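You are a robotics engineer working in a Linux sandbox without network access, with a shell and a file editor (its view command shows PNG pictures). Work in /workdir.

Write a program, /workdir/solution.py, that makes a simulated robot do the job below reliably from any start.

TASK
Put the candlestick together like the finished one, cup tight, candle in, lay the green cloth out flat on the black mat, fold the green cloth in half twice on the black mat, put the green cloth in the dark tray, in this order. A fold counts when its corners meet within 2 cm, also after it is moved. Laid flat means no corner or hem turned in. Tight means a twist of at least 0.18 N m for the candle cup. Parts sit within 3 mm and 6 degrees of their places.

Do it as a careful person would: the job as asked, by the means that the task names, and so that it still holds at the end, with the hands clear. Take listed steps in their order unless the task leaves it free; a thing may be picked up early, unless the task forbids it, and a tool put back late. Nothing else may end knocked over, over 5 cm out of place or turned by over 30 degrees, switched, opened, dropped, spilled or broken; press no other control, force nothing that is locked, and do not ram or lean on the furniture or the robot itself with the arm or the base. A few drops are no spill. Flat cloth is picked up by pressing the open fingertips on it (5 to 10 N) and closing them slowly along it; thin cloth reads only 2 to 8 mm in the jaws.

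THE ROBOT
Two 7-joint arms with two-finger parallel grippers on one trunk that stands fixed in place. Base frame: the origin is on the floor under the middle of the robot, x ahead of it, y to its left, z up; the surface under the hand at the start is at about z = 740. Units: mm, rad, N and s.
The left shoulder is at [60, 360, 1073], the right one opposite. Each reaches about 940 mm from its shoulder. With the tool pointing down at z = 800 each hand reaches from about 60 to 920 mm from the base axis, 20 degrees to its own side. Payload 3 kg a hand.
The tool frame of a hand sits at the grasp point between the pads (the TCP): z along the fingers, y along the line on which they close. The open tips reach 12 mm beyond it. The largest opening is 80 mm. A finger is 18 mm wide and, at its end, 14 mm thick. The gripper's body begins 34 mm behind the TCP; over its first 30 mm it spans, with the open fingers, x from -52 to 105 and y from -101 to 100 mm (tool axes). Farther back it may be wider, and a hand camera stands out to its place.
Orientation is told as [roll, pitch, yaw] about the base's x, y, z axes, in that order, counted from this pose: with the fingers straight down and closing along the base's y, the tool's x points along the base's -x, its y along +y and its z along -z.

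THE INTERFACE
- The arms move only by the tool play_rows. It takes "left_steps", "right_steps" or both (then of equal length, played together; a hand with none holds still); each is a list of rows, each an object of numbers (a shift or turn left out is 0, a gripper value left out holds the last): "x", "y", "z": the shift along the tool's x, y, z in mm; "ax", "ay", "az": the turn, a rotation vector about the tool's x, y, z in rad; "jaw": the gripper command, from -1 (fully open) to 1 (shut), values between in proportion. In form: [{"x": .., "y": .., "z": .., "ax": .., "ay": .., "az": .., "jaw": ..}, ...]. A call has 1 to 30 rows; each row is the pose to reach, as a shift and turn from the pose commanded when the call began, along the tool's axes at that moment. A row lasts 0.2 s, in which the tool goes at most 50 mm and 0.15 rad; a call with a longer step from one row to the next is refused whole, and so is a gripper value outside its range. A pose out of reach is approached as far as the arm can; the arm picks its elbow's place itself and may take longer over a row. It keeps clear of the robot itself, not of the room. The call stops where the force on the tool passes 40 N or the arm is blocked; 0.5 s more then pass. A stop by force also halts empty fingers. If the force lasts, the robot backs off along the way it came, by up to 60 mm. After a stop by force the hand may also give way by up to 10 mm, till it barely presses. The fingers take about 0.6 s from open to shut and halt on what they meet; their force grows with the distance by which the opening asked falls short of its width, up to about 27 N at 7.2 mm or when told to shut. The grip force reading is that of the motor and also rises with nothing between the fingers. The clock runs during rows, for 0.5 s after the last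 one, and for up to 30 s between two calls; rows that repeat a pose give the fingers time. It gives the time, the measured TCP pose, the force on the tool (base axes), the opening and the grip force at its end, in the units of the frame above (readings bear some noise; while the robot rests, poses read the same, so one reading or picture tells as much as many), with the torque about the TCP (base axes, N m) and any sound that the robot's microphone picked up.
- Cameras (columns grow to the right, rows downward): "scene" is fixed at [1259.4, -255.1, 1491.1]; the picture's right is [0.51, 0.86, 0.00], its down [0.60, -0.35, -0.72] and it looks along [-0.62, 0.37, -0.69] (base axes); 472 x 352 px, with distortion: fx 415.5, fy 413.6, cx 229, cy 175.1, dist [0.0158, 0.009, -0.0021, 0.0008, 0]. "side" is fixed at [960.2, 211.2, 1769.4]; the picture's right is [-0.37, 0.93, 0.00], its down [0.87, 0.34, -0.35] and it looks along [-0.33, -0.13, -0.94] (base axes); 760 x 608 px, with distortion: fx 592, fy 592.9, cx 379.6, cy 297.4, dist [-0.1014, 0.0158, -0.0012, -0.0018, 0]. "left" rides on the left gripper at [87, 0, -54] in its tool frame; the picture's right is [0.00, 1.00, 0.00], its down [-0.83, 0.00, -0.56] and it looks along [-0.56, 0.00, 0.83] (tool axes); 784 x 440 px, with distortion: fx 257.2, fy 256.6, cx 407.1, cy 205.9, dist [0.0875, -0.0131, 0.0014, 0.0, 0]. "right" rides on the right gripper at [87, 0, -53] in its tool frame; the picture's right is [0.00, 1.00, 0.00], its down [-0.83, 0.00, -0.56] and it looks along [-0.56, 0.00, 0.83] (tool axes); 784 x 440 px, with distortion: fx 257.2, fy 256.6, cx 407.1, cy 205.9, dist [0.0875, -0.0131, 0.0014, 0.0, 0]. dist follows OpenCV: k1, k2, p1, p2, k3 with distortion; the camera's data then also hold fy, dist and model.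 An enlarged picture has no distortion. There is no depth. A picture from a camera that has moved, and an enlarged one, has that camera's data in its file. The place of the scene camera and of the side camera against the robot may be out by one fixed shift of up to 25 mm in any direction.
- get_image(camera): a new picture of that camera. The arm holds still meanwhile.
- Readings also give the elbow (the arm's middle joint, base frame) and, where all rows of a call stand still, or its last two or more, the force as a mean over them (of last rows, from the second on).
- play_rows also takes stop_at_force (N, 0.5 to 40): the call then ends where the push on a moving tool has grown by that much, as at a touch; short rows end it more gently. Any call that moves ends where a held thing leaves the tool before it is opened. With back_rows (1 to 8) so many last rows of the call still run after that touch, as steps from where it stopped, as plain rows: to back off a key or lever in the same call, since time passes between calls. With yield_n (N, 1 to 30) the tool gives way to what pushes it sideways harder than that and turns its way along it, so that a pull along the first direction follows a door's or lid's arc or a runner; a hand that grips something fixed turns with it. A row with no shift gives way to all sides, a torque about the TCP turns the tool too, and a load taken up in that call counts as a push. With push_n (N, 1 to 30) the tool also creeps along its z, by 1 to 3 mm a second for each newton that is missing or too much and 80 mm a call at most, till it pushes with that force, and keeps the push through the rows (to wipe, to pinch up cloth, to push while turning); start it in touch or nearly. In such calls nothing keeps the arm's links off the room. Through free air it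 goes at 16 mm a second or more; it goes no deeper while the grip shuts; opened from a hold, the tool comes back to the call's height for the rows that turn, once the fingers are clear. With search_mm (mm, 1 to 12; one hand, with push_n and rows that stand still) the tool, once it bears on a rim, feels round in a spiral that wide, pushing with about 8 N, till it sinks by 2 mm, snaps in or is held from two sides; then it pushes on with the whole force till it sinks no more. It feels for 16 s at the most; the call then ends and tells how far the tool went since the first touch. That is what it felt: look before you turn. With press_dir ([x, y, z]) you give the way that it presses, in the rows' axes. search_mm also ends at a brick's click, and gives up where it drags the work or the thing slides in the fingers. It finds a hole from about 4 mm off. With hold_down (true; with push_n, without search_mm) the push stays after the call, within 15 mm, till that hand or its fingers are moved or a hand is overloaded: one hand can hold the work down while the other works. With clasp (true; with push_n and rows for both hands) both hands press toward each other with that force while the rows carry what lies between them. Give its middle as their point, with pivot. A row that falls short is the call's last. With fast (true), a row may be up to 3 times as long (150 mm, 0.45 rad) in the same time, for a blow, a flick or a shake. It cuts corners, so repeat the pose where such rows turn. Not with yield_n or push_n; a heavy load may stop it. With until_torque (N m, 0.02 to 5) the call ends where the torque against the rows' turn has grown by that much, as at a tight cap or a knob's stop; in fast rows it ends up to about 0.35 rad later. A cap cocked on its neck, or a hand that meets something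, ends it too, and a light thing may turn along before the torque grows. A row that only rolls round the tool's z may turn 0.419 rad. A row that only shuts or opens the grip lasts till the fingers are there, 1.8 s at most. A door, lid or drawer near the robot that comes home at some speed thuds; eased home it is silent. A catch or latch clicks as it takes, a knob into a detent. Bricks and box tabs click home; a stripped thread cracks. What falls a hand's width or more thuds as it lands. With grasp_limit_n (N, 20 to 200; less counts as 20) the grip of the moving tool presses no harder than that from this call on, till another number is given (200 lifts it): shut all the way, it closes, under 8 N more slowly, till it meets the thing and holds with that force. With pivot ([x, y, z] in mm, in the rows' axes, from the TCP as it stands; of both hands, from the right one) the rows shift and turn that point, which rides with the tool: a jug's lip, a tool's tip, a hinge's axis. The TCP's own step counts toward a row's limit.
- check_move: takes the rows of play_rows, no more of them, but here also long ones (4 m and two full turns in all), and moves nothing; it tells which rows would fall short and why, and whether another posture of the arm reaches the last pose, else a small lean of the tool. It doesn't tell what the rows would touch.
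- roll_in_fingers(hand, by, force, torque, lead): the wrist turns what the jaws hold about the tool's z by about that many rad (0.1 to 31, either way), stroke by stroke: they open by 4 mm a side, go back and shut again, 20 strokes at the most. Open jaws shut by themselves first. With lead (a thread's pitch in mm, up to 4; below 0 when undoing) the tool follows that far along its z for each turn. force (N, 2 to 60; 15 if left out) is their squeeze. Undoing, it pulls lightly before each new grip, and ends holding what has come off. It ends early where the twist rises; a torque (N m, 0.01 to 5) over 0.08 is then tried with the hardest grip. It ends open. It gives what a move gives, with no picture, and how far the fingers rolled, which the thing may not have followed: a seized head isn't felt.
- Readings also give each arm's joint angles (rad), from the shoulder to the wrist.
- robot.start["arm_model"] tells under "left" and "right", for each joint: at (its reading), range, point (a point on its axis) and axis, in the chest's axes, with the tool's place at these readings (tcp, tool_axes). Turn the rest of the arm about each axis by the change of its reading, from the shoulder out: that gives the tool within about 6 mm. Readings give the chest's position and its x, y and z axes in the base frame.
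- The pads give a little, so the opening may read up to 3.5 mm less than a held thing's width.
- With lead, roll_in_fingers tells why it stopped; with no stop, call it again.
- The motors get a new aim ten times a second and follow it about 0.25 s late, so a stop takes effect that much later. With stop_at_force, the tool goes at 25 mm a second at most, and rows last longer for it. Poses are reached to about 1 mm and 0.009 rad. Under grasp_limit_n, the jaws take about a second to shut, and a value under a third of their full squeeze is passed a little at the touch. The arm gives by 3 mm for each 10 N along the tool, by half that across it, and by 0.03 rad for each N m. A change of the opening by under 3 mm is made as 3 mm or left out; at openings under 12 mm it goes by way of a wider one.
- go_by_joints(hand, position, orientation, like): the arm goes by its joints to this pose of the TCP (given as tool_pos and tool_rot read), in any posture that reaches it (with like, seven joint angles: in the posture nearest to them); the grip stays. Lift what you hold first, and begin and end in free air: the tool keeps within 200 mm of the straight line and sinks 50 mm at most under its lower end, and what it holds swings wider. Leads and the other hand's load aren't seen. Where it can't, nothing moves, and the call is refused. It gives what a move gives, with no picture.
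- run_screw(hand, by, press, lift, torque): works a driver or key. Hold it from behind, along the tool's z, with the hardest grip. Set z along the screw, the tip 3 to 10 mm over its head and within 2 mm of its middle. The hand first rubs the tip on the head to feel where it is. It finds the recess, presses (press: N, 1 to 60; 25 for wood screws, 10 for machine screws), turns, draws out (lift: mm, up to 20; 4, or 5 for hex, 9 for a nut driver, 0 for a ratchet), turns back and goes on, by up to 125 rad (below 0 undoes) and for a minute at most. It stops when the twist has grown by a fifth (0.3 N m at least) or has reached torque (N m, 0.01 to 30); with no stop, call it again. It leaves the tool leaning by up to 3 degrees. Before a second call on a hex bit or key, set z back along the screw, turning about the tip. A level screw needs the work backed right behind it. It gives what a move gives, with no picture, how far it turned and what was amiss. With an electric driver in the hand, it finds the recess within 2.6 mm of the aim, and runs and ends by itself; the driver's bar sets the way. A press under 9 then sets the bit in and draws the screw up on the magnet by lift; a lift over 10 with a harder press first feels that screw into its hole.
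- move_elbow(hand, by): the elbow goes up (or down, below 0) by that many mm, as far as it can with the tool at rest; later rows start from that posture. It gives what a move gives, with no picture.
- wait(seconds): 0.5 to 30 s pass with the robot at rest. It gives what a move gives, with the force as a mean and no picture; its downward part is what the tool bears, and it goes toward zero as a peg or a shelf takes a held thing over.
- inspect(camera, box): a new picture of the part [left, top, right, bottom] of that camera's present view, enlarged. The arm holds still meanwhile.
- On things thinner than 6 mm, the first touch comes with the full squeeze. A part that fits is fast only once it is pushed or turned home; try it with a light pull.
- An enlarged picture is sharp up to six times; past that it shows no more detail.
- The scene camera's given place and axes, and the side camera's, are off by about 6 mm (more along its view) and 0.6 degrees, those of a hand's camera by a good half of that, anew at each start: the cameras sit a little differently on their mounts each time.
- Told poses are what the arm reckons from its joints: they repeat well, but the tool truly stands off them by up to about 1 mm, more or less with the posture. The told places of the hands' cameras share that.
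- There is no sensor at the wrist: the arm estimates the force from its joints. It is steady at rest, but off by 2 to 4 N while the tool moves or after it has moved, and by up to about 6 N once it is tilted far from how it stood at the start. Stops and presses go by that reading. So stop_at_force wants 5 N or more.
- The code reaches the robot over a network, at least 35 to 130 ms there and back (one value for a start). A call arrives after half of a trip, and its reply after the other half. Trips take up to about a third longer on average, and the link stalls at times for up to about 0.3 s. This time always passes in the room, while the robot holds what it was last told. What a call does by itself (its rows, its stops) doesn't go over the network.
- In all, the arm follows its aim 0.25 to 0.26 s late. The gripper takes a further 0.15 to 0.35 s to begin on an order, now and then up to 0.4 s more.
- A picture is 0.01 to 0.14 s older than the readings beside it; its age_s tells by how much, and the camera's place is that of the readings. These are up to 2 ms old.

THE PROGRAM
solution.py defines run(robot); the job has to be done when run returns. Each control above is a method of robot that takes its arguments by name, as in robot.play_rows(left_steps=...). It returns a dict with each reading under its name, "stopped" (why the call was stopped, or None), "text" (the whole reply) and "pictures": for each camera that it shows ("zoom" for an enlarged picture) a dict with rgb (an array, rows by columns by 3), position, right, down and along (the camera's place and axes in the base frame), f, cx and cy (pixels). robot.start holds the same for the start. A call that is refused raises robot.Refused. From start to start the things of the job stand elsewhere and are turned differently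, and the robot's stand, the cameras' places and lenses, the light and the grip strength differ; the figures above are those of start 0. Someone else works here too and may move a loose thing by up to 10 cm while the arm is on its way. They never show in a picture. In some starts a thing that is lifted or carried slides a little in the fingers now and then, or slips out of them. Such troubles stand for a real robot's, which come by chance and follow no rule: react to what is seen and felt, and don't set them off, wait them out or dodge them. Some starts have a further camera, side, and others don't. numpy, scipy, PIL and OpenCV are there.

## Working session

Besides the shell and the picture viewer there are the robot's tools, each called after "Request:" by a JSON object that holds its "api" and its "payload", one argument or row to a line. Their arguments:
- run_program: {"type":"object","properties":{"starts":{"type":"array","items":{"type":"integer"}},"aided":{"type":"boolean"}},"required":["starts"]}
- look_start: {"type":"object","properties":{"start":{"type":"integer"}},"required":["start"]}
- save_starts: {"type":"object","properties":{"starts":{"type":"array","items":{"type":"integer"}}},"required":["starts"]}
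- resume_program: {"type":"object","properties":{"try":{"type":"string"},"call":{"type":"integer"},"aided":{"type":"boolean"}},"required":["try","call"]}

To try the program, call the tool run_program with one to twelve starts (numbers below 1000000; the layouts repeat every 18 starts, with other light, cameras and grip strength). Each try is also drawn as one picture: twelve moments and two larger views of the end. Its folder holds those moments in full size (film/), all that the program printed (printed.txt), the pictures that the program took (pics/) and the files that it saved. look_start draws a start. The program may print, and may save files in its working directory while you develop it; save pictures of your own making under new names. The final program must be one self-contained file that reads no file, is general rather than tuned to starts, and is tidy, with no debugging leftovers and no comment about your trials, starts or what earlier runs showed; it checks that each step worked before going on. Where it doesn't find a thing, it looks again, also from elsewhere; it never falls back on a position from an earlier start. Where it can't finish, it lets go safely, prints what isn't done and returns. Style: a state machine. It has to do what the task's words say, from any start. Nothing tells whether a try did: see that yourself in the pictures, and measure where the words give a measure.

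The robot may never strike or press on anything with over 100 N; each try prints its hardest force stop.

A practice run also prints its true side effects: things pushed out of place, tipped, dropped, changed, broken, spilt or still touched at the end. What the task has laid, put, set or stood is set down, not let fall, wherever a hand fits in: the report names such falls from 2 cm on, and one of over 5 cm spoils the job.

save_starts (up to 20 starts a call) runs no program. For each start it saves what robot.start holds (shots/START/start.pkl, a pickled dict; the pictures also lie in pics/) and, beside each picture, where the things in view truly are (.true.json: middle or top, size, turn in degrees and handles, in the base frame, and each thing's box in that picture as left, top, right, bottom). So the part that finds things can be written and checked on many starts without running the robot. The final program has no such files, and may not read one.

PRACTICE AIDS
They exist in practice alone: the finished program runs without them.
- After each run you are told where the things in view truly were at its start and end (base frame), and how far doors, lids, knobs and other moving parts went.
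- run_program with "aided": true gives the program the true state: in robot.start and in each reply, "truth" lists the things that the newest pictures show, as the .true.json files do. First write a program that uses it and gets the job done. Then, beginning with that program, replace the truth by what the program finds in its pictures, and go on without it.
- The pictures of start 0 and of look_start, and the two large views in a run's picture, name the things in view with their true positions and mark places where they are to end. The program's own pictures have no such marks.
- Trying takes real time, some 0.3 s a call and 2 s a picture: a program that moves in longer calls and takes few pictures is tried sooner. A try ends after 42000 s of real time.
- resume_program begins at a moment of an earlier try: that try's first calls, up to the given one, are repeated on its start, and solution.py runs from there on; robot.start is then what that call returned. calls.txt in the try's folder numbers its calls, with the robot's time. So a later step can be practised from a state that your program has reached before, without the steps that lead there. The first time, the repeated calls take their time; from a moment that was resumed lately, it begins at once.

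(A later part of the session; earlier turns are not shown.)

```bash
cd /workdir && cat src/70_cloth.py
```

```text
# ---------------------------------------------------------------------------------------------------------------
# The cloth
# ---------------------------------------------------------------------------------------------------------------

@dataclass
class Grip:
    """Where a hand pinches: one fingertip on the cloth, the other just outside its edge."""
    pose: Pose
    inward: np.ndarray
    opening: float
    cost: float


class ClothWork:
    """Spreads, folds and puts away the cloth, judging each step by a picture from above."""

    OPENING = 44.0
    OUTSIDE = 5.0  # from the outer fingertip to the cloth's edge
    INSET = 14.0  # from the middle of the fingers to the hem beside them
    PRESS = 7.0
    FOLD_OPENING = 56.0
    SECOND_OPENING = 64.0
    SECOND_SHIFT = 0.0
    PIN = True

    def __init__(self, bench):
        self.bench, self.arms = bench, bench.arms
        self.let_go = []  # (place, corner likeness) of what the hands held last
        self.missed = []  # grips that closed on nothing
        self.areas = []
        self.turn_over = False  # whether the cloth has to be turned over before it is laid out again

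    def look(self, z=None):
        bench = self.bench
        bench.park("left")
        middle = bench.mat.centre
        bench.cruise("right", bench.overhead("right", middle - [15.0, 0.0]), width=80.0)
        z = bench.mat_z + 3.0 if z is None else z
        shape = Shape(self.arms.zoom("right", at(Rectangle(middle, bench.mat.size + 70.0, 0.0).corners(), z)), z, middle)
        if not shape.whole:
            bench.cruise("right", bench.overhead("right", (middle + shape.centre) / 2 - [25.0, 0.0], 470.0))
            shape = Shape(self.arms.look("right"), z, shape.centre)
        return shape

    # Pinching ----------------------------------------------------------------------------------------------------

    def grips_at(self, hand, middle, inward, opening):
        """The ways in which a hand can close along a direction at a place."""
        bench, grips = self.bench, []
        tips = middle + np.outer([-1, 1], inward) * (opening / 2 + 7.0)
        if not bench.grid.lookup(bench.top, tips, False).all():
            return grips
        for yaw in wrap(angle_of(inward) - math.pi / 2) + math.pi * np.arange(-2, 3):
            outward = way(yaw) * math.copysign(1.0, way(yaw) @ way(heading(hand, middle)))
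            for tilt in np.arange(0.0, 0.55, 0.05):
                pose = Pose(at(middle, bench.mat_z + TIP), yaw, tilt * outward)
                if yaw_allowed(hand, pose) and reach_left(hand, pose) > 5.0:
                    pose = bench.resting(pose, opening, bench.mat_z)
                    if bench.room_for(hand, pose, opening) >= 5.0:
                        again = sum(norm(old.pose.point - pose.point) < 35.0 and old.inward @ inward > 0.9
                                    for old in self.missed)
                        grips.append(Grip(pose, inward, opening, tilt + 0.5 * again))
                    break
        return grips

    def grips_on(self, hand, shape, tip):
        """Pinches at a tip.  They close along the threads, for a fold across them can leave a kink."""
        start = tip.point + self.INSET * math.sqrt(2) * tip.inward
        opening = self.OPENING + min(16.0, 8.0 * sum(norm(old.pose.point[:2] - start) < 40.0 for old in self.missed))
        grips = []
        for angle in shape.weave(start) + math.pi / 2 * np.arange(4):
            inward = way(angle)
            if inward @ tip.inward > 0.4:
                edge = next((d for d in range(1, 36) if not shape.covers(start - d * inward)), 36)
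                middle = start + (opening / 2 - edge - self.OUTSIDE) * inward
                if shape.covers(middle + (opening / 2 + 5.0) * inward):
                    grips += self.grips_at(hand, middle, inward, opening)
        return grips

    def approach(self, grips):
        """The way to the grips: one hand after the other at cruising height, then down together."""
        above = {hand: self.bench.aloft(hand, grip.pose.point, grip.pose.yaw) for hand, grip in grips.items()}
        down = {hand: [grip.pose.moved(UP * 80.0), grip.pose.moved(UP * 14.0)] for hand, grip in grips.items()}
        return above, down

    def can_reach(self, grips, then=()):
        above, down = self.approach(grips)
        arms, bench = self.arms, self.bench
        if len(grips) == 2:
            turned = bench.parking("left", above["left"].yaw)
            paths = {"left": [arms.aim["left"], turned, above["left"]], "right": [above["right"]] * 3}
        elif "left" in grips:
            paths = {"left": [arms.aim["left"], above["left"]], "right": [bench.parking("right")] * 2}
            down["right"] = [bench.parking("right")] * 2
        else:
            paths = {"right": [above["right"]]}
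        return arms.can_follow({hand: path + down[hand] + [poses[hand] for poses in then]
                                for hand, path in paths.items()})

    def pinch(self, grips, pin=False):
        """Press the open fingertips on the cloth, close them slowly along it and lift a little.

        With pin, the inner fingertip stays where it is, so that it does not shift one layer on another."""
        arms, bench = self.arms, self.bench
        above, down = self.approach(grips)
        if "right" not in grips:
            bench.park("right")
        for hand in sorted(grips, reverse=True):
            bench.cruise(hand, above[hand], width=grips[hand].opening)
        if arms.follow(down) or arms.fell_short:
            raise Setback("the way down to the cloth was blocked")
        arms.follow({hand: [grip.pose.moved(UP * 4.0)] for hand, grip in grips.items()}, step=10.0)
        shares = [0.0] * 4 + ([0.1, 0.2, 0.3, 0.4, 0.5, 0.6, 0.7, 1.0, 1.0, 1.0] if pin else [0.25, 0.5, 1.0])
        arms.play({hand: [arms.aim[hand].moved(at(pin * share * grip.opening / 2 * grip.inward, 0.0)) for share in shares]
                   for hand, grip in grips.items()},
                  {hand: [(1 - share) * grip.opening for share in shares] for hand, grip in grips.items()},
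                  push_n=self.PRESS, grasp_limit_n=200.0)
        arms.jaws(0.0, *grips)
        arms.follow({hand: [arms.aim[hand].moved(UP * 25.0)] for hand in grips}, step=13.0)
        empty = [grip for hand, grip in grips.items() if not self.holds(hand)]
        if empty:
            self.missed += empty
            self.release(grips)
            raise Setback("the fingers closed on nothing")
        self.missed = []

    def holds(self, hand):
        return 0.4 < self.arms.width(hand) < 25.0

    def release(self, hands, z=None, hover=4.0, widest=56.0, stroke=(0.0, 0.0, 8.0)):
        """Set down what the hands hold, open them as far as there is room, stroke away and lift them off."""
        arms, bench = self.arms, self.bench
        z = bench.mat_z if z is None else z
        low = {hand: bench.resting(arms.aim[hand], widest, z, hover) for hand in hands}
        opening = next((width for width in np.arange(widest, 16.0, -8.0)
                        if all(bench.room_for(hand, pose, width) >= 5.0 for hand, pose in low.items())), 16.0)
        arms.follow({hand: [pose] for hand, pose in low.items()}, step=12.0)
        arms.jaws(opening, *hands)
        arms.follow({hand: [pose.moved(stroke), pose.moved(stroke + UP * 12.0), pose.moved(stroke + UP * 50.0)]
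                     for hand, pose in low.items()}, step=15.0)
        bench.rise(*hands)

    def carry(self, paths, step=30.0):
        stopped = self.arms.follow(paths, step=step)
        if not all(self.holds(hand) for hand in paths):
            raise Setback("the cloth slipped out of the fingers")
        if stopped:
            stopped = self.arms.follow({hand: path[-1:] for hand, path in paths.items()}, step=step)
        if stopped or not all(self.holds(hand) for hand in paths):
            raise Setback("the hands were stopped while they carried the cloth")

    def reaching(self, hand, point, yaw):
        """The pose nearest to upright at a point, or as near to the point as the arm gets."""
        point = np.array(point, float)
        while (pose := within_reach(hand, point, yaw, most=0.95)) is None:
            point[0] -= 4.0
        return pose

    # Spreading ---------------------------------------------------------------------------------------------------

    def trail(self, hand):
        """Let the cloth hang from one hand, then draw it across the mat so that its lowest corner trails."""
        bench, here = self.bench, self.arms.aim[hand]
        ends = {"left": [(-175, -150), (65, 135)], "right": [(-165, 175), (25, -125)]}[hand]
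        start, end = bench.mat.centre + np.array(ends, float)
        low, high = np.array(YAW_RANGE[hand]) + sorted((heading(hand, start), heading(hand, end)), reverse=True)
        yaw = float(np.clip(here.yaw, low, high))
        way_points = [at(here.point, bench.mat_z + 220.0), at(start, bench.mat_z + 400.0)]
        self.carry({hand: [self.reaching(hand, point, yaw) for point in way_points]}, 44.0)
        way_points = [at(start + 0.25 * (end - start), bench.mat_z + 340.0), at(end, bench.mat_z + 40.0)]
        self.carry({hand: [self.reaching(hand, point, yaw) for point in way_points]})
        self.release([hand], hover=10.0)
        return end

    def shake_out(self, shape, tips):
        """With one hand, from a true corner if one shows, else from the tip that hung lowest."""
        origin = self.let_go[0][0] if self.let_go else shape.centre
        reach = max(norm(tip.point - origin) for tip in tips)
        choices = [(grip.cost - 1.5 * max(tip.likeness - 0.4, 0) - norm(tip.point - origin) / reach
                    + (0.3 if hand == "right" else 0.0) + 0.02 * abs(grip.pose.yaw - self.arms.aim[hand].yaw),
                    hand, grip, tip) for tip in tips for hand in HANDS for grip in self.grips_on(hand, shape, tip)]
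        depth = ndimage.distance_transform_edt(shape.mask & (self.bench.mat.outside(shape.grid.xy) < 0))
        middle = shape.grid.xy[np.unravel_index(np.argmax(depth), depth.shape)]
        choices += [(0.2 + grip.cost, hand, grip, Tip(middle, way(0.0), np.eye(2), 0.0)) for hand in HANDS for turn in (0, 1)
                    for grip in self.grips_at(hand, middle, way(shape.weave(middle) + turn * math.pi / 2), 64.0)]
        for _, hand, grip, tip in sorted(choices, key=lambda choice: choice[0])[:10]:
            if self.can_reach({hand: grip}):
                self.pinch({hand: grip})
                self.let_go = [(self.trail(hand), tip.likeness)]
                return
        raise Setback("no part of the cloth can be pinched")

    def line(self, x, height, span, yaws):
        """Both hands side by side over the mat."""
        middle = self.bench.mat.centre[1] - 12.0 + max(0.0, span - 290.0) / 4
        poses = {hand: self.reaching(hand, (x, middle + side * span / 2, self.bench.mat_z + height), yaws[hand])
                 for hand, side in zip(HANDS, (1, -1))}
        x = min(pose.point[0] for pose in poses.values())
        return {hand: self.reaching(hand, (x, *pose.point[1:]), pose.yaw) for hand, pose in poses.items()}

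    def carry_both(self, lines, step=30.0):
        self.carry({hand: [poses[hand] for poses in lines] for hand in HANDS}, step)

    def hanging(self, grips):
        """The yaws and the span with which both hands first hold up the cloth."""
        across = (grips["left"].pose.point - grips["right"].pose.point)[:2]
        turn = wrap(math.pi / 2 - angle_of(across))
        return {hand: grip.pose.yaw + turn for hand, grip in grips.items()}, norm(across) - 8.0

    def pair_up(self, shape, pairs):
        """Grips for both hands on the best pair of tips that they can take together; the pairs come with a cost."""
        options = functools.cache(lambda hand, k: self.grips_on(hand, shape, tips[k]))
        tips = [tip for _, left, right in pairs for tip in (left, right)]
        number = {id(tip): k for k, tip in enumerate(tips)}
        choices = []
        for cost, left, right in sorted(pairs, key=lambda pair: pair[0])[:14]:
            across = unit(left.point - right.point)
            for both in itertools.product(options("left", number[id(left)]), options("right", number[id(right)])):
                askew = sum(0.15 * abs(grip.inward @ across) - 0.05 * side * grip.pose.axes[:2, 0] @ across
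                            for grip, side in zip(both, (1, -1)))
                choices.append((cost + askew + both[0].cost + both[1].cost, dict(zip(HANDS, both)), (left, right)))
        asked = 0
        for _, grips, chosen in sorted(choices, key=lambda choice: choice[0]):
            yaws, span = self.hanging(grips)
            lines = [self.line(self.bench.mat.centre[0] + x, 330.0, span, yaws) for x in (-150.0, 60.0)]
            opening = max(grip.opening for grip in grips.values())
            if (all(yaw_allowed(hand, pose) for poses in lines for hand, pose in poses.items())
                    and gap_between_hands({hand: grip.pose for hand, grip in grips.items()}, opening) > 18.0
                    and gap_between_hands(lines[0], 0.0) > 18.0):
                if self.can_reach(grips, lines[:1]):
                    return grips, chosen
                asked += 1
                if asked > 10:
                    break
        return None, None

    def stretch(self, x, span, most, yaws):
        """Move the hands apart till the cloth between them is taut.  Tells the span that leaves it just slack."""
        arms = self.arms
        for _ in range(4):
            poses = self.line(x, 330.0, most, yaws)
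            stopped = arms.follow({hand: [poses[hand]] for hand in HANDS}, step=5.0, stop_at_force=5.0)
            if not all(self.holds(hand) for hand in HANDS):
                raise Setback("the cloth slipped out of the fingers")
            span = arms.pose("left").point[1] - arms.pose("right").point[1]
            if not stopped:
                return span
            if arms.force("right")[1] - arms.force("left")[1] > 3.0:
                break
        return span - 6.0

    @property
    def before_table(self):
        return self.bench.mat.corners()[:, 0].min() - 80.0

    def spread(self, grips, tips):
        """Hold the cloth up with both hands, stretch it and lay it down.

        Two corners of one hem are laid down toward the robot, which leaves the cloth flat.  Anything else is drawn
        in over the table's edge, which strokes out the corners that hang free and leaves them within reach."""
        arms, bench = self.arms, self.bench
        middle, out = bench.mat.centre[0], self.before_table
        self.pinch(grips)
        yaws, span = self.hanging(grips)
        lifted = {hand: self.reaching(hand, at(grip.pose.point, bench.mat_z + 170.0), grip.pose.yaw)
                  for hand, grip in grips.items()}
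        self.carry_both([lifted, self.line(middle - 100.0, 330.0, span, yaws)], 40.0)
        span = self.stretch(middle - 100.0, span, CLOTH_SIDE + 50.0, yaws)
        hem = min(tip.likeness for tip in tips) > 0.45 and abs(span - (CLOTH_SIDE - 2 * self.INSET)) < 20.0
        self.turn_over = hem and not self.turn_over
        if self.turn_over:
            end = middle - CLOTH_SIDE / 2 + 12.0
            self.carry_both([self.line(end + 295.0, 312.0, span, yaws)], 35.0)
            stops = ((225, 285), (45, 60), (0, 22))
            self.carry_both([self.line(end + x, height, span, yaws) for x, height in stops], 44.0)
            self.release(HANDS, stroke=(-12.0, 0.0, 8.0))
        else:
            self.carry_both([self.line(out, 330.0, span, yaws)], 30.0)
            stops = ((out, 120), (out + 90, 80), (middle + 100, 45))
            self.carry_both([self.line(x, height, span, yaws) for x, height in stops], 35.0)
            self.release(HANDS, hover=8.0)
        self.let_go = [(arms.aim[hand].point[:2], tip.likeness) for hand, tip in zip(HANDS, tips)]

    def lies_flat(self, shape):
        """A full square with all four corners out, inside the mat."""
        square = Rectangle.around(shape.outline)
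        tips = [tip.point for tip in shape.tips()]
        return (np.all(np.abs(square.size - CLOTH_SIDE) < 16.0) and shape.area > 0.955 * CLOTH_SIDE ** 2
                and all(min(norm(tip - corner) for tip in tips) < 16.0 for corner in square.corners())
                and self.bench.mat.outside(shape.outline).max() < 2.0)

    def pairs(self, shape, tips):
        """Pairs of places to hold the cloth up by, with their costs: the best are the two ends of one hem."""
        def worth(tip):
            return max([tip.likeness] + [0.75 * was for place, was in self.let_go if norm(place - tip.point) < 50.0])

        def along_side(tip, other):
            return float((tip.sides @ unit(other.point - tip.point)).max() > 0.95) * min(1.0, worth(tip) + 0.3)

        couples = [(-worth(one) - worth(other), one, other) for one, other in itertools.combinations(tips, 2)]
        couples += [(-1.2 * tip.likeness, tip, end) for tip in tips if tip.likeness > 0.6 for end in shape.hem_ends(tip)]
        pairs = []
        for cost, one, other in couples:
            length = norm(one.point - other.point)
            cost += max(0.0, CLOTH_SIDE - length) / 250.0 + 0.8 * (length > CLOTH_SIDE + 35.0)
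            cost -= 0.25 * (along_side(one, other) + along_side(other, one))
            for left, right in ((one, other), (other, one)):
                across = unit(left.point - right.point)
                if length > 150.0 and across[1] > -0.25:
                    pairs.append((cost + 0.15 * (1 - across[1]), left, right))
        return pairs

    def open_further(self, shape):
        """One step toward a flat cloth."""
        tips = shape.tips()
        share = shape.area / CLOTH_SIDE ** 2
        self.areas.append(share)
        stalled = len(self.areas) > 3 and max(self.areas[-3:]) < min(0.75, max(self.areas[:-3]) + 0.03)
        if share > 0.27 and not stalled:
            grips, chosen = self.pair_up(shape, self.pairs(shape, tips))
            if grips:
                return self.spread(grips, chosen)
        self.areas, self.turn_over = [], False
        self.shake_out(shape, tips)

    def put_down(self):
        """After a setback: whatever a hand still holds is laid on the mat."""
        holding = [hand for hand in HANDS if self.holds(hand)]
        high = [hand for hand in holding if self.arms.aim[hand].point[2] > self.bench.mat_z + 70.0]
        if len(holding) == 1 and high:
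            self.bench.park(*(hand for hand in HANDS if hand not in holding))
            self.let_go = [(self.trail(holding[0]), 0.0)]
        elif holding:
            self.release(holding, hover=15.0)

    # Folding -----------------------------------------------------------------------------------------------------

    def double(self, grips, yaws, places):
        """Lift the cloth by its middle line, so that its halves hang together, and draw it in over the table's edge."""
        bench, out = self.bench, self.before_table
        self.pinch(grips)
        end = bench.mat.centre[0] - 25.0
        self.carry({hand: [self.reaching(hand, at(grip.pose.point, bench.mat_z + 185.0), grip.pose.yaw)]
                    for hand, grip in grips.items()}, 25.0)
        for stops, step in ((((out, 185),), 30.0), (((out, 75), (out + 90, 55), (end - 30, 30), (end, 24)), 20.0)):
            self.carry({hand: [self.reaching(hand, (x, places[hand], bench.mat_z + height), yaws[hand])
                               for x, height in stops] for hand in grips}, step)
        self.release(grips, hover=2.0 + 8.0 / len(grips), widest=32.0, stroke=(50.0, 0.0, 0.0))

    def fold_first(self, shape):
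        """Both hands take the middles of the side hems."""
        tips = shape.tips()
        near_right, far_right, far_left, near_left = (min((tip.point for tip in tips), key=lambda point: norm(point - corner))
                                                      for corner in Rectangle.around(shape.outline).corners())
        middles = {"left": (near_left + far_left) / 2, "right": (near_right + far_right) / 2}
        across = unit(middles["left"] - middles["right"])
        options = []
        for hand, side in zip(HANDS, (1, -1)):
            edge = next(d for d in range(-25, 100) if shape.covers(middles[hand] - side * d * across))
            middle = middles[hand] - side * (edge + 16.0) * across
            options.append(sorted(self.grips_at(hand, middle, left_of(across), self.FOLD_OPENING),
                                  key=lambda grip: abs(grip.pose.yaw + side * math.pi / 2)))
        for both in itertools.product(*options):
            grips = dict(zip(HANDS, both))
            if self.can_reach(grips):
                yaws, span = self.hanging(grips)
                middle = self.bench.mat.centre[1] - 5.0
                return self.double(grips, yaws, {"left": middle + span / 2 + 4.0, "right": middle - span / 2 - 4.0})
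        raise Setback("the side hems cannot be pinched")

    def left_grip(self, middle, inward, opening, yaw):
        grips = self.grips_at("left", middle, inward, opening)
        for grip in sorted(grips, key=lambda grip: grip.cost + abs(grip.pose.yaw - yaw)):
            if self.can_reach({"left": grip}):
                return grip
        raise Setback("the folded cloth cannot be pinched")

    def fold_second(self, shape):
        """The left hand takes the middle of the strip."""
        strip = Rectangle.around(shape.outline)
        grip = self.left_grip(strip.place([self.SECOND_SHIFT, 0.0]), strip.axes[1], self.SECOND_OPENING, 0.0)
        self.double({"left": grip}, {"left": grip.pose.yaw - strip.yaw - math.pi / 2}, {"left": self.bench.mat.centre[1] + 40.0})

    def stow(self, shape):
        """The left hand takes the packet by its last fold and draws it into the tray, over the near rim."""
        bench, tray = self.bench, self.bench.tray
        packet = Rectangle.around(shape.outline)
        inward, opening = -packet.axes[0], self.OPENING + 4.0
        edge = next(d for d in range(400) if not shape.covers(packet.centre - d * inward))
        grip = self.left_grip(packet.centre + (opening / 2 - edge - self.OUTSIDE) * inward, inward, opening, -math.pi / 2)
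        self.pinch({"left": grip}, pin=self.PIN)
        yaw = grip.pose.yaw + tray.yaw - packet.yaw
        rim = -tray.size[0] / 2
        self.carry({"left": [self.reaching("left", at(grip.pose.point[:2] + 30.0 * inward, bench.mat_z + 185.0), grip.pose.yaw)]}, 25.0)
        for stops, step in ((((-35, 185),), 30.0), (((-35, 145), (40, 135), (85, 105), (120, 65), (158, 34)), 15.0)):
            self.carry({"left": [self.reaching("left", at(tray.place([rim + x, 0.0]), bench.table_z + height), yaw)
                                 for x, height in stops]}, step)
        self.release(["left"], z=bench.table_z + 5.0, hover=10.0, widest=20.0, stroke=at(26.0 * tray.axes[0], 0.0))

    def pat(self, points, z):
        """Press down what stands up at these places."""
        arms, bench = self.arms, self.bench
        bench.cruise("left", bench.aloft("left", points[0], -math.pi / 2), width=0.0)
        for point in points:
            pose = self.reaching("left", at(point, z + TIP), -math.pi / 2)
            arms.move("left", pose.moved(UP * 50.0), pose.moved(UP * 30.0))
            arms.move("left", pose, step=5.0, stop_at_force=6.0)
            arms.move("left", pose.moved(UP * 50.0))
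```

Request:
{"api": "run_program", "payload": {
  "starts": [0,1,2,3,4,5,6,7,8,9,10,11],
  "aided": true
}}

```text
start 0: the program ran to its end; ended at 339 s after 162 calls; force stops 0; side effects: none; picture: runs/012_start0/film.png
truly, at the start (base frame, mm): candlestick foot middle [786.0, -171.0, 810.0], turned -88.0 degrees; brass ball middle [637.0, -140.0, 753.0], turned -65.0 degrees; brass stem middle [710.0, -231.0, 765.0], turned -103.0 degrees; brass collar middle [877.0, -162.0, 748.0], turned -92.0 degrees; drip pan middle [631.0, -229.0, 748.0], turned -99.0 degrees; red candle middle [869.0, -250.0, 790.0], turned -60.0 degrees; candle cup middle [701.0, -284.0, 758.0], turned 167.0 degrees; green cloth middle [759.0, 109.0, 764.0], its own corners [[753.0, 122.0, 743.0], [726.0, 14.0, 744.0], [723.0, 123.0, 762.0], [767.0, 234.0, 743.0]], 20% lying open; black mat top [760.0, 90.0, 742.0], turned -90.0 degrees; dark tray top [755.0, 400.0, 745.0], turned -90.0 degrees; mallet rest middle [700.0, -382.0, 768.0], turned -90.0 degrees; mallet rest middle [700.0, -438.0, 768.0], turned -90.0 degrees; gong post middle [850.0, -382.0, 857.0], turned -90.0 degrees; red crest middle [772.0, -410.0, 771.0], turned -90.0 degrees; gong post middle [850.0, -438.0, 857.0], turned -90.0 degrees; drilled parts block middle [775.0, -410.0, 751.0], turned -90.0 degrees
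truly, at the end (base frame, mm): candlestick foot middle [612.0, -346.0, 810.0], turned -86.0 degrees; brass ball middle [637.0, -140.0, 753.0], turned -65.0 degrees; brass stem middle [710.0, -231.0, 765.0], turned -103.0 degrees; brass collar middle [877.0, -162.0, 748.0], turned -92.0 degrees; drip pan middle [631.0, -229.0, 748.0], turned -99.0 degrees; red candle middle [869.0, -250.0, 790.0], turned -60.0 degrees; candle cup middle [701.0, -284.0, 758.0], turned 167.0 degrees; green cloth middle [686.0, 134.0, 747.0], its own corners [[607.0, 195.0, 748.0], [617.0, 194.0, 749.0], [617.0, 204.0, 743.0], [610.0, 193.0, 744.0]], 26% lying open; black mat top [760.0, 90.0, 742.0], turned -90.0 degrees; dark tray top [755.0, 400.0, 745.0], turned -90.0 degrees; dark tray middle [755.0, 400.0, 752.0], turned -90.0 degrees; folded blue t-shirt middle [728.0, 657.0, 771.0], turned -89.0 degrees; folded blue t-shirt middle [727.0, 660.0, 750.0], turned -91.0 degrees

start 1: the program ran to its end; ended at 356 s after 159 calls; force stops 0; side effects: none; picture: runs/012_start1/film.png
truly, at the start (base frame, mm): candlestick foot middle [778.0, -172.0, 810.0], turned -103.0 degrees; brass ball middle [650.0, -143.0, 753.0], turned -101.0 degrees; brass stem middle [687.0, -214.0, 765.0], turned -78.0 degrees; brass collar middle [905.0, -156.0, 748.0], turned -72.0 degrees; drip pan middle [618.0, -211.0, 748.0], turned -103.0 degrees; red candle middle [770.0, -260.0, 790.0], turned -84.0 degrees; candle cup middle [784.0, -311.0, 758.0], turned -156.0 degrees; green cloth middle [759.0, 109.0, 764.0], its own corners [[753.0, 122.0, 743.0], [726.0, 15.0, 744.0], [723.0, 123.0, 762.0], [767.0, 234.0, 743.0]], 20% lying open; black mat top [760.0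, 90.0, 742.0], turned -90.0 degrees; dark tray top [755.0, 400.0, 745.0], turned -90.0 degrees; mallet rest middle [700.0, -382.0, 768.0], turned -90.0 degrees; gong post middle [850.0, -382.0, 857.0], turned -90.0 degrees; mallet rest middle [700.0, -438.0, 768.0], turned -90.0 degrees; red crest middle [772.0, -410.0, 771.0], turned -90.0 degrees; gong post middle [850.0, -438.0, 857.0], turned -90.0 degrees; drilled parts block middle [775.0, -410.0, 751.0], turned -90.0 degrees
truly, at the end (base frame, mm): candlestick foot middle [801.0, -181.0, 810.0], turned -105.0 degrees; brass ball middle [650.0, -143.0, 753.0], turned -101.0 degrees; brass stem middle [687.0, -214.0, 765.0], turned -78.0 degrees; brass collar middle [905.0, -156.0, 748.0], turned -72.0 degrees; drip pan middle [618.0, -211.0, 748.0], turned -103.0 degrees; red candle middle [770.0, -260.0, 790.0], turned -84.0 degrees; candle cup middle [784.0, -311.0, 758.0], turned -156.0 degrees; green cloth middle [694.0, 130.0, 747.0], its own corners [[630.0, 190.0, 757.0], [627.0, 201.0, 743.0], [595.0, 185.0, 748.0], [637.0, 196.0, 743.0]], 29% lying open; black mat top [760.0, 90.0, 742.0], turned -90.0 degrees; dark tray top [755.0, 400.0, 745.0], turned -90.0 degrees; dark tray middle [755.0, 400.0, 752.0], turned -90.0 degrees; folded blue t-shirt middle [728.0, 657.0, 771.0], turned -89.0 degrees; folded blue t-shirt middle [726.0, 660.0, 750.0], turned -91.0 degrees

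start 2: the program ran to its end; ended at 302 s after 152 calls; force stops 0; side effects: none; picture: runs/012_start2/film.png
truly, at the start (base frame, mm): candlestick foot middle [761.0, -153.0, 810.0], turned -91.0 degrees; brass ball middle [630.0, -135.0, 753.0], turned -76.0 degrees; brass stem middle [751.0, -245.0, 765.0], turned -60.0 degrees; brass collar middle [903.0, -138.0, 748.0], turned -90.0 degrees; drip pan middle [645.0, -265.0, 748.0], turned -109.0 degrees; red candle middle [841.0, -257.0, 790.0], turned -95.0 degrees; candle cup middle [920.0, -277.0, 758.0], turned -178.0 degrees; green cloth middle [759.0, 109.0, 764.0], its own corners [[753.0, 122.0, 743.0], [726.0, 14.0, 744.0], [723.0, 123.0, 762.0], [767.0, 234.0, 743.0]], 20% lying open; black mat top [760.0, 90.0, 742.0], turned -90.0 degrees; dark tray top [755.0, 400.0, 745.0], turned -90.0 degrees; gong post middle [850.0, -382.0, 857.0], turned -90.0 degrees; mallet rest middle [700.0, -382.0, 768.0], turned -90.0 degrees; gong post middle [850.0, -438.0, 857.0], turned -90.0 degrees; dark tray middle [755.0, 400.0, 752.0], turned -90.0 degrees; red crest middle [772.0, -410.0, 771.0], turned -90.0 degrees; mallet rest middle [700.0, -438.0, 768.0], turned -90.0 degrees
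truly, at the end (base frame, mm): candlestick foot middle [612.0, -346.0, 810.0], turned -90.0 degrees; brass ball middle [630.0, -135.0, 753.0], turned -76.0 degrees; brass stem middle [751.0, -245.0, 765.0], turned -60.0 degrees; brass collar middle [903.0, -138.0, 748.0], turned -90.0 degrees; drip pan middle [645.0, -265.0, 748.0], turned -109.0 degrees; red candle middle [841.0, -257.0, 790.0], turned -95.0 degrees; candle cup middle [920.0, -277.0, 758.0], turned -178.0 degrees; green cloth middle [717.0, 373.0, 756.0], its own corners [[605.0, 368.0, 756.0], [714.0, 463.0, 750.0], [680.0, 486.0, 746.0], [621.0, 256.0, 743.0]], 36% lying open; black mat top [760.0, 90.0, 742.0], turned -90.0 degrees; dark tray top [755.0, 400.0, 745.0], turned -90.0 degrees; dark tray middle [755.0, 400.0, 752.0], turned -90.0 degrees; mallet rest middle [700.0, -382.0, 768.0], turned -90.0 degrees; mallet rest middle [700.0, -438.0, 768.0], turned -90.0 degrees; folded blue t-shirt middle [728.0, 657.0, 771.0], turned -89.0 degrees; red crest middle [772.0, -410.0, 771.0], turned -90.0 degrees; gong post middle [850.0, -382.0, 857.0], turned -90.0 degrees

start 3: the program ran to its end; ended at 360 s after 163 calls; force stops 0; side effects: none; picture: runs/012_start3/film.png
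truly, at the start (base frame, mm): candlestick foot middle [750.0, -54.0, 810.0], turned -89.0 degrees; brass ball middle [649.0, -52.0, 753.0], turned -109.0 degrees; brass stem middle [724.0, -203.0, 765.0], turned -60.0 degrees; brass collar middle [846.0, -50.0, 748.0], turned -106.0 degrees; drip pan middle [632.0, -159.0, 748.0], turned -112.0 degrees; red candle middle [894.0, -57.0, 790.0], turned -68.0 degrees; candle cup middle [754.0, -148.0, 758.0], turned -166.0 degrees; green cloth middle [759.0, 209.0, 764.0], its own corners [[753.0, 222.0, 743.0], [726.0, 114.0, 744.0], [723.0, 223.0, 762.0], [767.0, 334.0, 743.0]], 20% lying open; black mat top [760.0, 190.0, 742.0], turned -90.0 degrees; dark tray top [755.0, 500.0, 745.0], turned -90.0 degrees; gong post middle [850.0, -282.0, 857.0], turned -90.0 degrees; mallet rest middle [700.0, -282.0, 768.0], turned -90.0 degrees; gong post middle [850.0, -338.0, 857.0], turned -90.0 degrees; red crest middle [772.0, -310.0, 771.0], turned -90.0 degrees; mallet rest middle [700.0, -338.0, 768.0], turned -90.0 degrees; dark tray middle [755.0, 500.0, 752.0], turned -90.0 degrees
truly, at the end (base frame, mm): candlestick foot middle [741.0, -93.0, 810.0], turned -93.0 degrees; brass ball middle [649.0, -52.0, 753.0], turned -109.0 degrees; brass stem middle [724.0, -203.0, 765.0], turned -60.0 degrees; brass collar middle [846.0, -50.0, 748.0], turned -106.0 degrees; drip pan middle [632.0, -159.0, 748.0], turned -112.0 degrees; red candle middle [894.0, -57.0, 790.0], turned -68.0 degrees; candle cup middle [754.0, -148.0, 758.0], turned -166.0 degrees; green cloth middle [749.0, 178.0, 744.0], its own corners [[613.0, 23.0, 745.0], [897.0, 52.0, 750.0], [887.0, 329.0, 754.0], [636.0, 279.0, 760.0]], 95%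 lying open; black mat top [760.0, 190.0, 742.0], turned -90.0 degrees; dark tray top [755.0, 500.0, 745.0], turned -90.0 degrees; dark tray middle [755.0, 500.0, 752.0], turned -90.0 degrees; folded blue t-shirt middle [728.0, 757.0, 771.0], turned -89.0 degrees; folded blue t-shirt middle [727.0, 760.0, 750.0], turned -91.0 degrees

start 4: the program ran to its end; ended at 332 s after 164 calls; force stops 0; side effects: none; picture: runs/012_start4/film.png
truly, at the start (base frame, mm): candlestick foot middle [802.0, -175.0, 810.0], turned -93.0 degrees; brass ball middle [597.0, -134.0, 753.0], turned -108.0 degrees; brass stem middle [730.0, -310.0, 765.0], turned -113.0 degrees; brass collar middle [882.0, -125.0, 748.0], turned -80.0 degrees; drip pan middle [675.0, -161.0, 748.0], turned -59.0 degrees; red candle middle [907.0, -193.0, 790.0], turned -119.0 degrees; candle cup middle [805.0, -271.0, 758.0], turned -169.0 degrees; green cloth middle [759.0, 109.0, 764.0], its own corners [[753.0, 122.0, 743.0], [726.0, 14.0, 744.0], [723.0, 123.0, 762.0], [767.0, 234.0, 743.0]], 20% lying open; black mat top [760.0, 90.0, 742.0], turned -90.0 degrees; dark tray top [755.0, 400.0, 745.0], turned -90.0 degrees; dark tray middle [755.0, 400.0, 752.0], turned -90.0 degrees; mallet rest middle [700.0, -382.0, 768.0], turned -90.0 degrees; mallet rest middle [700.0, -438.0, 768.0], turned -90.0 degrees; gong post middle [850.0, -382.0, 857.0], turned -90.0 degrees; red crest middle [772.0, -410.0, 771.0], turned -90.0 degrees; gong post middle [850.0, -438.0, 857.0], turned -90.0 degrees
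truly, at the end (base frame, mm): candlestick foot middle [612.0, -346.0, 810.0], turned -95.0 degrees; brass ball middle [597.0, -134.0, 753.0], turned -108.0 degrees; brass stem middle [730.0, -310.0, 765.0], turned -113.0 degrees; brass collar middle [882.0, -125.0, 748.0], turned -80.0 degrees; drip pan middle [675.0, -161.0, 748.0], turned -59.0 degrees; red candle middle [907.0, -193.0, 790.0], turned -119.0 degrees; candle cup middle [805.0, -271.0, 758.0], turned -169.0 degrees; green cloth middle [825.0, 72.0, 746.0], its own corners [[868.0, -107.0, 772.0], [670.0, -11.0, 743.0], [775.0, 264.0, 753.0], [821.0, 155.0, 744.0]], 67% lying open; black mat top [760.0, 90.0, 742.0], turned -90.0 degrees; dark tray top [755.0, 400.0, 745.0], turned -90.0 degrees; dark tray middle [755.0, 400.0, 752.0], turned -90.0 degrees; folded blue t-shirt middle [728.0, 657.0, 771.0], turned -89.0 degrees; folded blue t-shirt middle [727.0, 660.0, 750.0], turned -91.0 degrees

start 5: the program ran to its end; ended at 382 s after 191 calls; force stops 0; side effects: none; picture: runs/012_start5/film.png
truly, at the start (base frame, mm): candlestick foot middle [792.0, -161.0, 810.0], turned -88.0 degrees; brass ball middle [597.0, -129.0, 753.0], turned -91.0 degrees; brass stem middle [744.0, -265.0, 765.0], turned -63.0 degrees; brass collar middle [886.0, -165.0, 748.0], turned -97.0 degrees; drip pan middle [641.0, -238.0, 748.0], turned -123.0 degrees; red candle middle [935.0, -218.0, 790.0], turned -104.0 degrees; candle cup middle [819.0, -266.0, 758.0], turned -153.0 degrees; green cloth middle [759.0, 109.0, 764.0], its own corners [[753.0, 122.0, 743.0], [726.0, 14.0, 744.0], [723.0, 123.0, 762.0], [767.0, 234.0, 743.0]], 20% lying open; black mat top [760.0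, 90.0, 742.0], turned -90.0 degrees; dark tray top [755.0, 400.0, 745.0], turned -90.0 degrees; mallet rest middle [700.0, -382.0, 768.0], turned -90.0 degrees; gong post middle [850.0, -382.0, 857.0], turned -90.0 degrees; mallet rest middle [700.0, -438.0, 768.0], turned -90.0 degrees; red crest middle [772.0, -410.0, 771.0], turned -90.0 degrees; gong post middle [850.0, -438.0, 857.0], turned -90.0 degrees; drilled parts block middle [775.0, -410.0, 751.0], turned -90.0 degrees
truly, at the end (base frame, mm): candlestick foot middle [612.0, -345.0, 810.0], turned -88.0 degrees; brass ball middle [597.0, -129.0, 753.0], turned -91.0 degrees; brass stem middle [744.0, -265.0, 765.0], turned -63.0 degrees; brass collar middle [886.0, -165.0, 748.0], turned -97.0 degrees; drip pan middle [641.0, -238.0, 748.0], turned -123.0 degrees; red candle middle [935.0, -218.0, 790.0], turned -104.0 degrees; candle cup middle [819.0, -266.0, 758.0], turned -153.0 degrees; green cloth middle [767.0, 402.0, 754.0], its own corners [[711.0, 479.0, 756.0], [696.0, 475.0, 746.0], [679.0, 462.0, 749.0], [743.0, 470.0, 746.0]], 25% lying open; black mat top [760.0, 90.0, 742.0], turned -90.0 degrees; dark tray top [755.0, 400.0, 745.0], turned -90.0 degrees; dark tray middle [755.0, 400.0, 752.0], turned -90.0 degrees; mallet rest middle [700.0, -382.0, 768.0], turned -90.0 degrees; mallet rest middle [700.0, -438.0, 768.0], turned -90.0 degrees; folded blue t-shirt middle [728.0, 657.0, 771.0], turned -89.0 degrees; red crest middle [772.0, -410.0, 771.0], turned -90.0 degrees; gong post middle [850.0, -382.0, 857.0], turned -90.0 degrees

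start 6: the program ran to its end; ended at 313 s after 148 calls; force stops 1, the hardest at 40 N; side effects: polish tray was pushed out of place; picture: runs/012_start6/film.png
truly, at the start (base frame, mm): candlestick foot middle [776.0, -167.0, 810.0], turned -98.0 degrees; brass ball middle [605.0, -139.0, 753.0], turned -121.0 degrees; brass stem middle [718.0, -300.0, 765.0], turned -96.0 degrees; brass collar middle [921.0, -166.0, 748.0], turned -104.0 degrees; drip pan middle [635.0, -209.0, 748.0], turned -96.0 degrees; red candle middle [770.0, -255.0, 790.0], turned -113.0 degrees; candle cup middle [700.0, -254.0, 758.0], turned -177.0 degrees; green cloth middle [759.0, 109.0, 764.0], its own corners [[753.0, 122.0, 743.0], [726.0, 14.0, 744.0], [723.0, 123.0, 762.0], [767.0, 234.0, 743.0]], 20% lying open; black mat top [760.0, 90.0, 742.0], turned -90.0 degrees; dark tray top [755.0, 400.0, 745.0], turned -90.0 degrees; mallet rest middle [700.0, -382.0, 768.0], turned -90.0 degrees; mallet rest middle [700.0, -438.0, 768.0], turned -90.0 degrees; red crest middle [772.0, -410.0, 771.0], turned -90.0 degrees; gong post middle [850.0, -382.0, 857.0], turned -90.0 degrees; drilled parts block middle [775.0, -410.0, 751.0], turned -90.0 degrees; gong post middle [850.0, -438.0, 857.0], turned -90.0 degrees
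truly, at the end (base frame, mm): candlestick foot middle [613.0, -345.0, 810.0], turned -99.0 degrees; brass ball middle [605.0, -139.0, 753.0], turned -121.0 degrees; brass stem middle [718.0, -300.0, 765.0], turned -96.0 degrees; brass collar middle [921.0, -166.0, 748.0], turned -104.0 degrees; drip pan middle [635.0, -209.0, 748.0], turned -96.0 degrees; red candle middle [770.0, -255.0, 790.0], turned -113.0 degrees; candle cup middle [700.0, -254.0, 758.0], turned -177.0 degrees; green cloth middle [840.0, 92.0, 748.0], its own corners [[789.0, 64.0, 746.0], [865.0, -102.0, 743.0], [664.0, 111.0, 743.0], [872.0, 265.0, 785.0]], 68% lying open; black mat top [760.0, 90.0, 742.0], turned -90.0 degrees; dark tray top [823.0, 369.0, 746.0], turned -81.0 degrees; dark tray middle [823.0, 369.0, 754.0], turned -81.0 degrees; folded blue t-shirt middle [728.0, 657.0, 771.0], turned -89.0 degrees; folded blue t-shirt middle [727.0, 660.0, 750.0], turned -91.0 degrees

start 7: the program ran to its end; ended at 311 s after 143 calls; force stops 0; side effects: none; picture: runs/012_start7/film.png
truly, at the start (base frame, mm): candlestick foot middle [788.0, -171.0, 810.0], turned -104.0 degrees; brass ball middle [604.0, -146.0, 753.0], turned -73.0 degrees; brass stem middle [658.0, -173.0, 765.0], turned -86.0 degrees; brass collar middle [881.0, -145.0, 748.0], turned -109.0 degrees; drip pan middle [611.0, -259.0, 748.0], turned -108.0 degrees; red candle middle [929.0, -175.0, 790.0], turned -50.0 degrees; candle cup middle [768.0, -292.0, 758.0], turned -173.0 degrees; green cloth middle [759.0, 109.0, 764.0], its own corners [[753.0, 122.0, 743.0], [726.0, 14.0, 744.0], [723.0, 123.0, 762.0], [767.0, 234.0, 743.0]], 20% lying open; black mat top [760.0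, 90.0, 742.0], turned -90.0 degrees; dark tray top [755.0, 400.0, 745.0], turned -90.0 degrees; mallet rest middle [700.0, -382.0, 768.0], turned -90.0 degrees; gong post middle [850.0, -382.0, 857.0], turned -90.0 degrees; mallet rest middle [700.0, -438.0, 768.0], turned -90.0 degrees; red crest middle [772.0, -410.0, 771.0], turned -90.0 degrees; gong post middle [850.0, -438.0, 857.0], turned -90.0 degrees; drilled parts block middle [775.0, -410.0, 751.0], turned -90.0 degrees
truly, at the end (base frame, mm): candlestick foot middle [611.0, -345.0, 810.0], turned -102.0 degrees; brass ball middle [604.0, -146.0, 753.0], turned -73.0 degrees; brass stem middle [658.0, -173.0, 765.0], turned -86.0 degrees; brass collar middle [881.0, -145.0, 748.0], turned -109.0 degrees; drip pan middle [611.0, -259.0, 748.0], turned -108.0 degrees; red candle middle [986.0, -199.0, 751.0], turned -112.0 degrees; candle cup middle [768.0, -292.0, 758.0], turned -173.0 degrees; green cloth middle [707.0, 90.0, 755.0], its own corners [[694.0, 92.0, 743.0], [615.0, -12.0, 764.0], [736.0, 98.0, 745.0], [824.0, 226.0, 757.0]], 44% lying open; black mat top [760.0, 90.0, 742.0], turned -90.0 degrees; dark tray top [755.0, 400.0, 745.0], turned -90.0 degrees; dark tray middle [755.0, 400.0, 752.0], turned -90.0 degrees; folded blue t-shirt middle [728.0, 657.0, 771.0], turned -89.0 degrees; folded blue t-shirt middle [727.0, 660.0, 750.0], turned -91.0 degrees

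start 8: the program ran to its end; ended at 355 s after 157 calls; force stops 0; side effects: none; picture: runs/012_start8/film.png
truly, at the start (base frame, mm): candlestick foot middle [783.0, -178.0, 810.0], turned -88.0 degrees; brass ball middle [670.0, -135.0, 753.0], turned -76.0 degrees; brass stem middle [682.0, -235.0, 765.0], turned -89.0 degrees; brass collar middle [867.0, -145.0, 748.0], turned -85.0 degrees; drip pan middle [607.0, -235.0, 748.0], turned -105.0 degrees; red candle middle [861.0, -258.0, 790.0], turned -101.0 degrees; candle cup middle [692.0, -297.0, 758.0], turned -163.0 degrees; green cloth middle [759.0, 109.0, 764.0], its own corners [[753.0, 122.0, 743.0], [726.0, 14.0, 744.0], [723.0, 123.0, 762.0], [767.0, 234.0, 743.0]], 20% lying open; black mat top [760.0, 90.0, 742.0], turned -90.0 degrees; dark tray top [755.0, 400.0, 745.0], turned -90.0 degrees; mallet rest middle [700.0, -382.0, 768.0], turned -90.0 degrees; gong post middle [850.0, -382.0, 857.0], turned -90.0 degrees; mallet rest middle [700.0, -438.0, 768.0], turned -90.0 degrees; gong post middle [850.0, -438.0, 857.0], turned -90.0 degrees; red crest middle [772.0, -410.0, 771.0], turned -90.0 degrees; dark tray middle [755.0, 400.0, 752.0], turned -90.0 degrees
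truly, at the end (base frame, mm): candlestick foot middle [843.0, -197.0, 810.0], turned -95.0 degrees; brass ball middle [670.0, -135.0, 753.0], turned -76.0 degrees; brass stem middle [682.0, -235.0, 765.0], turned -89.0 degrees; brass collar middle [871.0, -143.0, 748.0], turned -76.0 degrees; drip pan middle [607.0, -235.0, 748.0], turned -105.0 degrees; red candle middle [861.0, -258.0, 790.0], turned -101.0 degrees; candle cup middle [692.0, -297.0, 758.0], turned -163.0 degrees; green cloth middle [718.0, 83.0, 745.0], its own corners [[720.0, 253.0, 743.0], [623.0, 205.0, 760.0], [637.0, -80.0, 743.0], [650.0, -34.0, 752.0]], 58% lying open; black mat top [760.0, 90.0, 742.0], turned -90.0 degrees; dark tray top [755.0, 400.0, 745.0], turned -90.0 degrees; dark tray middle [755.0, 400.0, 752.0], turned -90.0 degrees; folded blue t-shirt middle [728.0, 657.0, 771.0], turned -89.0 degrees; folded blue t-shirt middle [727.0, 660.0, 750.0], turned -91.0 degrees

start 9: the program ran to its end; ended at 367 s after 166 calls; force stops 0; side effects: none; picture: runs/012_start9/film.png
truly, at the start (base frame, mm): candlestick foot middle [794.0, -161.0, 810.0], turned -96.0 degrees; brass ball middle [637.0, -141.0, 753.0], turned -94.0 degrees; brass stem middle [701.0, -277.0, 765.0], turned -103.0 degrees; brass collar middle [916.0, -132.0, 748.0], turned -125.0 degrees; drip pan middle [655.0, -218.0, 748.0], turned -83.0 degrees; red candle middle [854.0, -245.0, 790.0], turned -60.0 degrees; candle cup middle [791.0, -249.0, 758.0], turned 146.0 degrees; green cloth middle [759.0, 109.0, 764.0], its own corners [[753.0, 122.0, 743.0], [726.0, 14.0, 744.0], [723.0, 123.0, 762.0], [767.0, 234.0, 743.0]], 20% lying open; black mat top [760.0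, 90.0, 742.0], turned -90.0 degrees; dark tray top [755.0, 400.0, 745.0], turned -90.0 degrees; mallet rest middle [700.0, -382.0, 768.0], turned -90.0 degrees; mallet rest middle [700.0, -438.0, 768.0], turned -90.0 degrees; gong post middle [850.0, -382.0, 857.0], turned -90.0 degrees; red crest middle [772.0, -410.0, 771.0], turned -90.0 degrees; gong post middle [850.0, -438.0, 857.0], turned -90.0 degrees; drilled parts block middle [775.0, -410.0, 751.0], turned -90.0 degrees
truly, at the end (base frame, mm): candlestick foot middle [612.0, -345.0, 810.0], turned -96.0 degrees; brass ball middle [637.0, -141.0, 753.0], turned -94.0 degrees; brass stem middle [701.0, -277.0, 765.0], turned -103.0 degrees; brass collar middle [916.0, -132.0, 748.0], turned -125.0 degrees; drip pan middle [655.0, -218.0, 748.0], turned -83.0 degrees; red candle middle [854.0, -245.0, 790.0], turned -60.0 degrees; candle cup middle [791.0, -249.0, 758.0], turned 146.0 degrees; green cloth middle [683.0, 133.0, 746.0], its own corners [[622.0, 207.0, 743.0], [622.0, 198.0, 743.0], [603.0, 196.0, 743.0], [598.0, 190.0, 746.0]], 27% lying open; black mat top [760.0, 90.0, 742.0], turned -90.0 degrees; dark tray top [755.0, 400.0, 745.0], turned -90.0 degrees; dark tray middle [755.0, 400.0, 752.0], turned -90.0 degrees; folded blue t-shirt middle [728.0, 657.0, 771.0], turned -89.0 degrees; folded blue t-shirt middle [727.0, 660.0, 750.0], turned -91.0 degrees

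start 10: the program ran to its end; ended at 380 s after 179 calls; force stops 0; side effects: none; picture: runs/012_start10/film.png
truly, at the start (base frame, mm): candlestick foot middle [795.0, -171.0, 810.0], turned -98.0 degrees; brass ball middle [695.0, -153.0, 753.0], turned -121.0 degrees; brass stem middle [716.0, -269.0, 765.0], turned -54.0 degrees; brass collar middle [907.0, -149.0, 748.0], turned -98.0 degrees; drip pan middle [631.0, -262.0, 748.0], turned -104.0 degrees; red candle middle [909.0, -249.0, 790.0], turned -89.0 degrees; candle cup middle [810.0, -291.0, 758.0], turned 163.0 degrees; green cloth middle [759.0, 109.0, 764.0], its own corners [[753.0, 122.0, 743.0], [726.0, 15.0, 744.0], [723.0, 123.0, 762.0], [767.0, 234.0, 743.0]], 20% lying open; black mat top [760.0, 90.0, 742.0], turned -90.0 degrees; dark tray top [755.0, 400.0, 745.0], turned -90.0 degrees; brass finial middle [655.0, -815.0, 759.0], turned 180.0 degrees; gong beam middle [686.0, -625.0, 749.0], turned -90.0 degrees; dark tray middle [755.0, 400.0, 752.0], turned -90.0 degrees
truly, at the end (base frame, mm): candlestick foot middle [611.0, -345.0, 810.0], turned -99.0 degrees; brass ball middle [695.0, -153.0, 753.0], turned -121.0 degrees; brass stem middle [716.0, -269.0, 765.0], turned -54.0 degrees; brass collar middle [907.0, -149.0, 748.0], turned -98.0 degrees; drip pan middle [631.0, -262.0, 748.0], turned -104.0 degrees; red candle middle [909.0, -249.0, 790.0], turned -89.0 degrees; candle cup middle [810.0, -291.0, 758.0], turned 163.0 degrees; green cloth middle [729.0, 106.0, 756.0], its own corners [[621.0, 143.0, 743.0], [780.0, -48.0, 743.0], [710.0, 166.0, 753.0], [666.0, 181.0, 743.0]], 33% lying open; black mat top [760.0, 90.0, 742.0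], turned -90.0 degrees; dark tray top [755.0, 400.0, 745.0], turned -90.0 degrees; dark tray middle [755.0, 400.0, 752.0], turned -90.0 degrees; folded blue t-shirt middle [728.0, 657.0, 771.0], turned -89.0 degrees; folded blue t-shirt middle [726.0, 660.0, 750.0], turned -91.0 degrees

start 11: the program ran to its end; ended at 354 s after 169 calls; force stops 0; side effects: none; picture: runs/012_start11/film.png
truly, at the start (base frame, mm): candlestick foot middle [790.0, -166.0, 810.0], turned -101.0 degrees; brass ball middle [588.0, -130.0, 753.0], turned -102.0 degrees; brass stem middle [677.0, -268.0, 765.0], turned -57.0 degrees; brass collar middle [921.0, -164.0, 748.0], turned -98.0 degrees; drip pan middle [601.0, -223.0, 748.0], turned -75.0 degrees; red candle middle [821.0, -280.0, 790.0], turned -84.0 degrees; candle cup middle [684.0, -201.0, 758.0], turned -141.0 degrees; green cloth middle [759.0, 109.0, 764.0], its own corners [[753.0, 122.0, 743.0], [726.0, 14.0, 744.0], [723.0, 123.0, 762.0], [767.0, 234.0, 743.0]], 20% lying open; black mat top [760.0, 90.0, 742.0], turned -90.0 degrees; dark tray top [755.0, 400.0, 745.0], turned -90.0 degrees; brass finial middle [655.0, -815.0, 759.0], turned 180.0 degrees; brass finial middle [655.0, -880.0, 759.0], turned 180.0 degrees; gong beam middle [686.0, -625.0, 749.0], turned -90.0 degrees; mallet stand middle [745.0, -850.0, 752.0], turned -90.0 degrees; small mallet middle [745.0, -850.0, 764.0], turned -90.0 degrees; dark tray middle [755.0, 400.0, 752.0], turned -90.0 degrees
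truly, at the end (base frame, mm): candlestick foot middle [612.0, -346.0, 810.0], turned -101.0 degrees; brass ball middle [588.0, -130.0, 753.0], turned -102.0 degrees; brass stem middle [677.0, -268.0, 765.0], turned -57.0 degrees; brass collar middle [921.0, -164.0, 748.0], turned -98.0 degrees; drip pan middle [601.0, -223.0, 748.0], turned -75.0 degrees; red candle middle [821.0, -280.0, 790.0], turned -84.0 degrees; candle cup middle [684.0, -201.0, 758.0], turned -141.0 degrees; green cloth middle [720.0, 379.0, 760.0], its own corners [[691.0, 460.0, 760.0], [606.0, 385.0, 744.0], [618.0, 274.0, 741.0], [754.0, 416.0, 746.0]], 34% lying open; black mat top [760.0, 90.0, 742.0], turned -90.0 degrees; dark tray top [755.0, 400.0, 745.0], turned -90.0 degrees; dark tray middle [755.0, 400.0, 752.0], turned -90.0 degrees; mallet rest middle [700.0, -382.0, 768.0], turned -90.0 degrees; mallet rest middle [700.0, -438.0, 768.0], turned -90.0 degrees; folded blue t-shirt middle [728.0, 657.0, 771.0], turned -89.0 degrees; red crest middle [772.0, -410.0, 771.0], turned -90.0 degrees; gong post middle [850.0, -382.0, 857.0], turned -90.0 degrees
```

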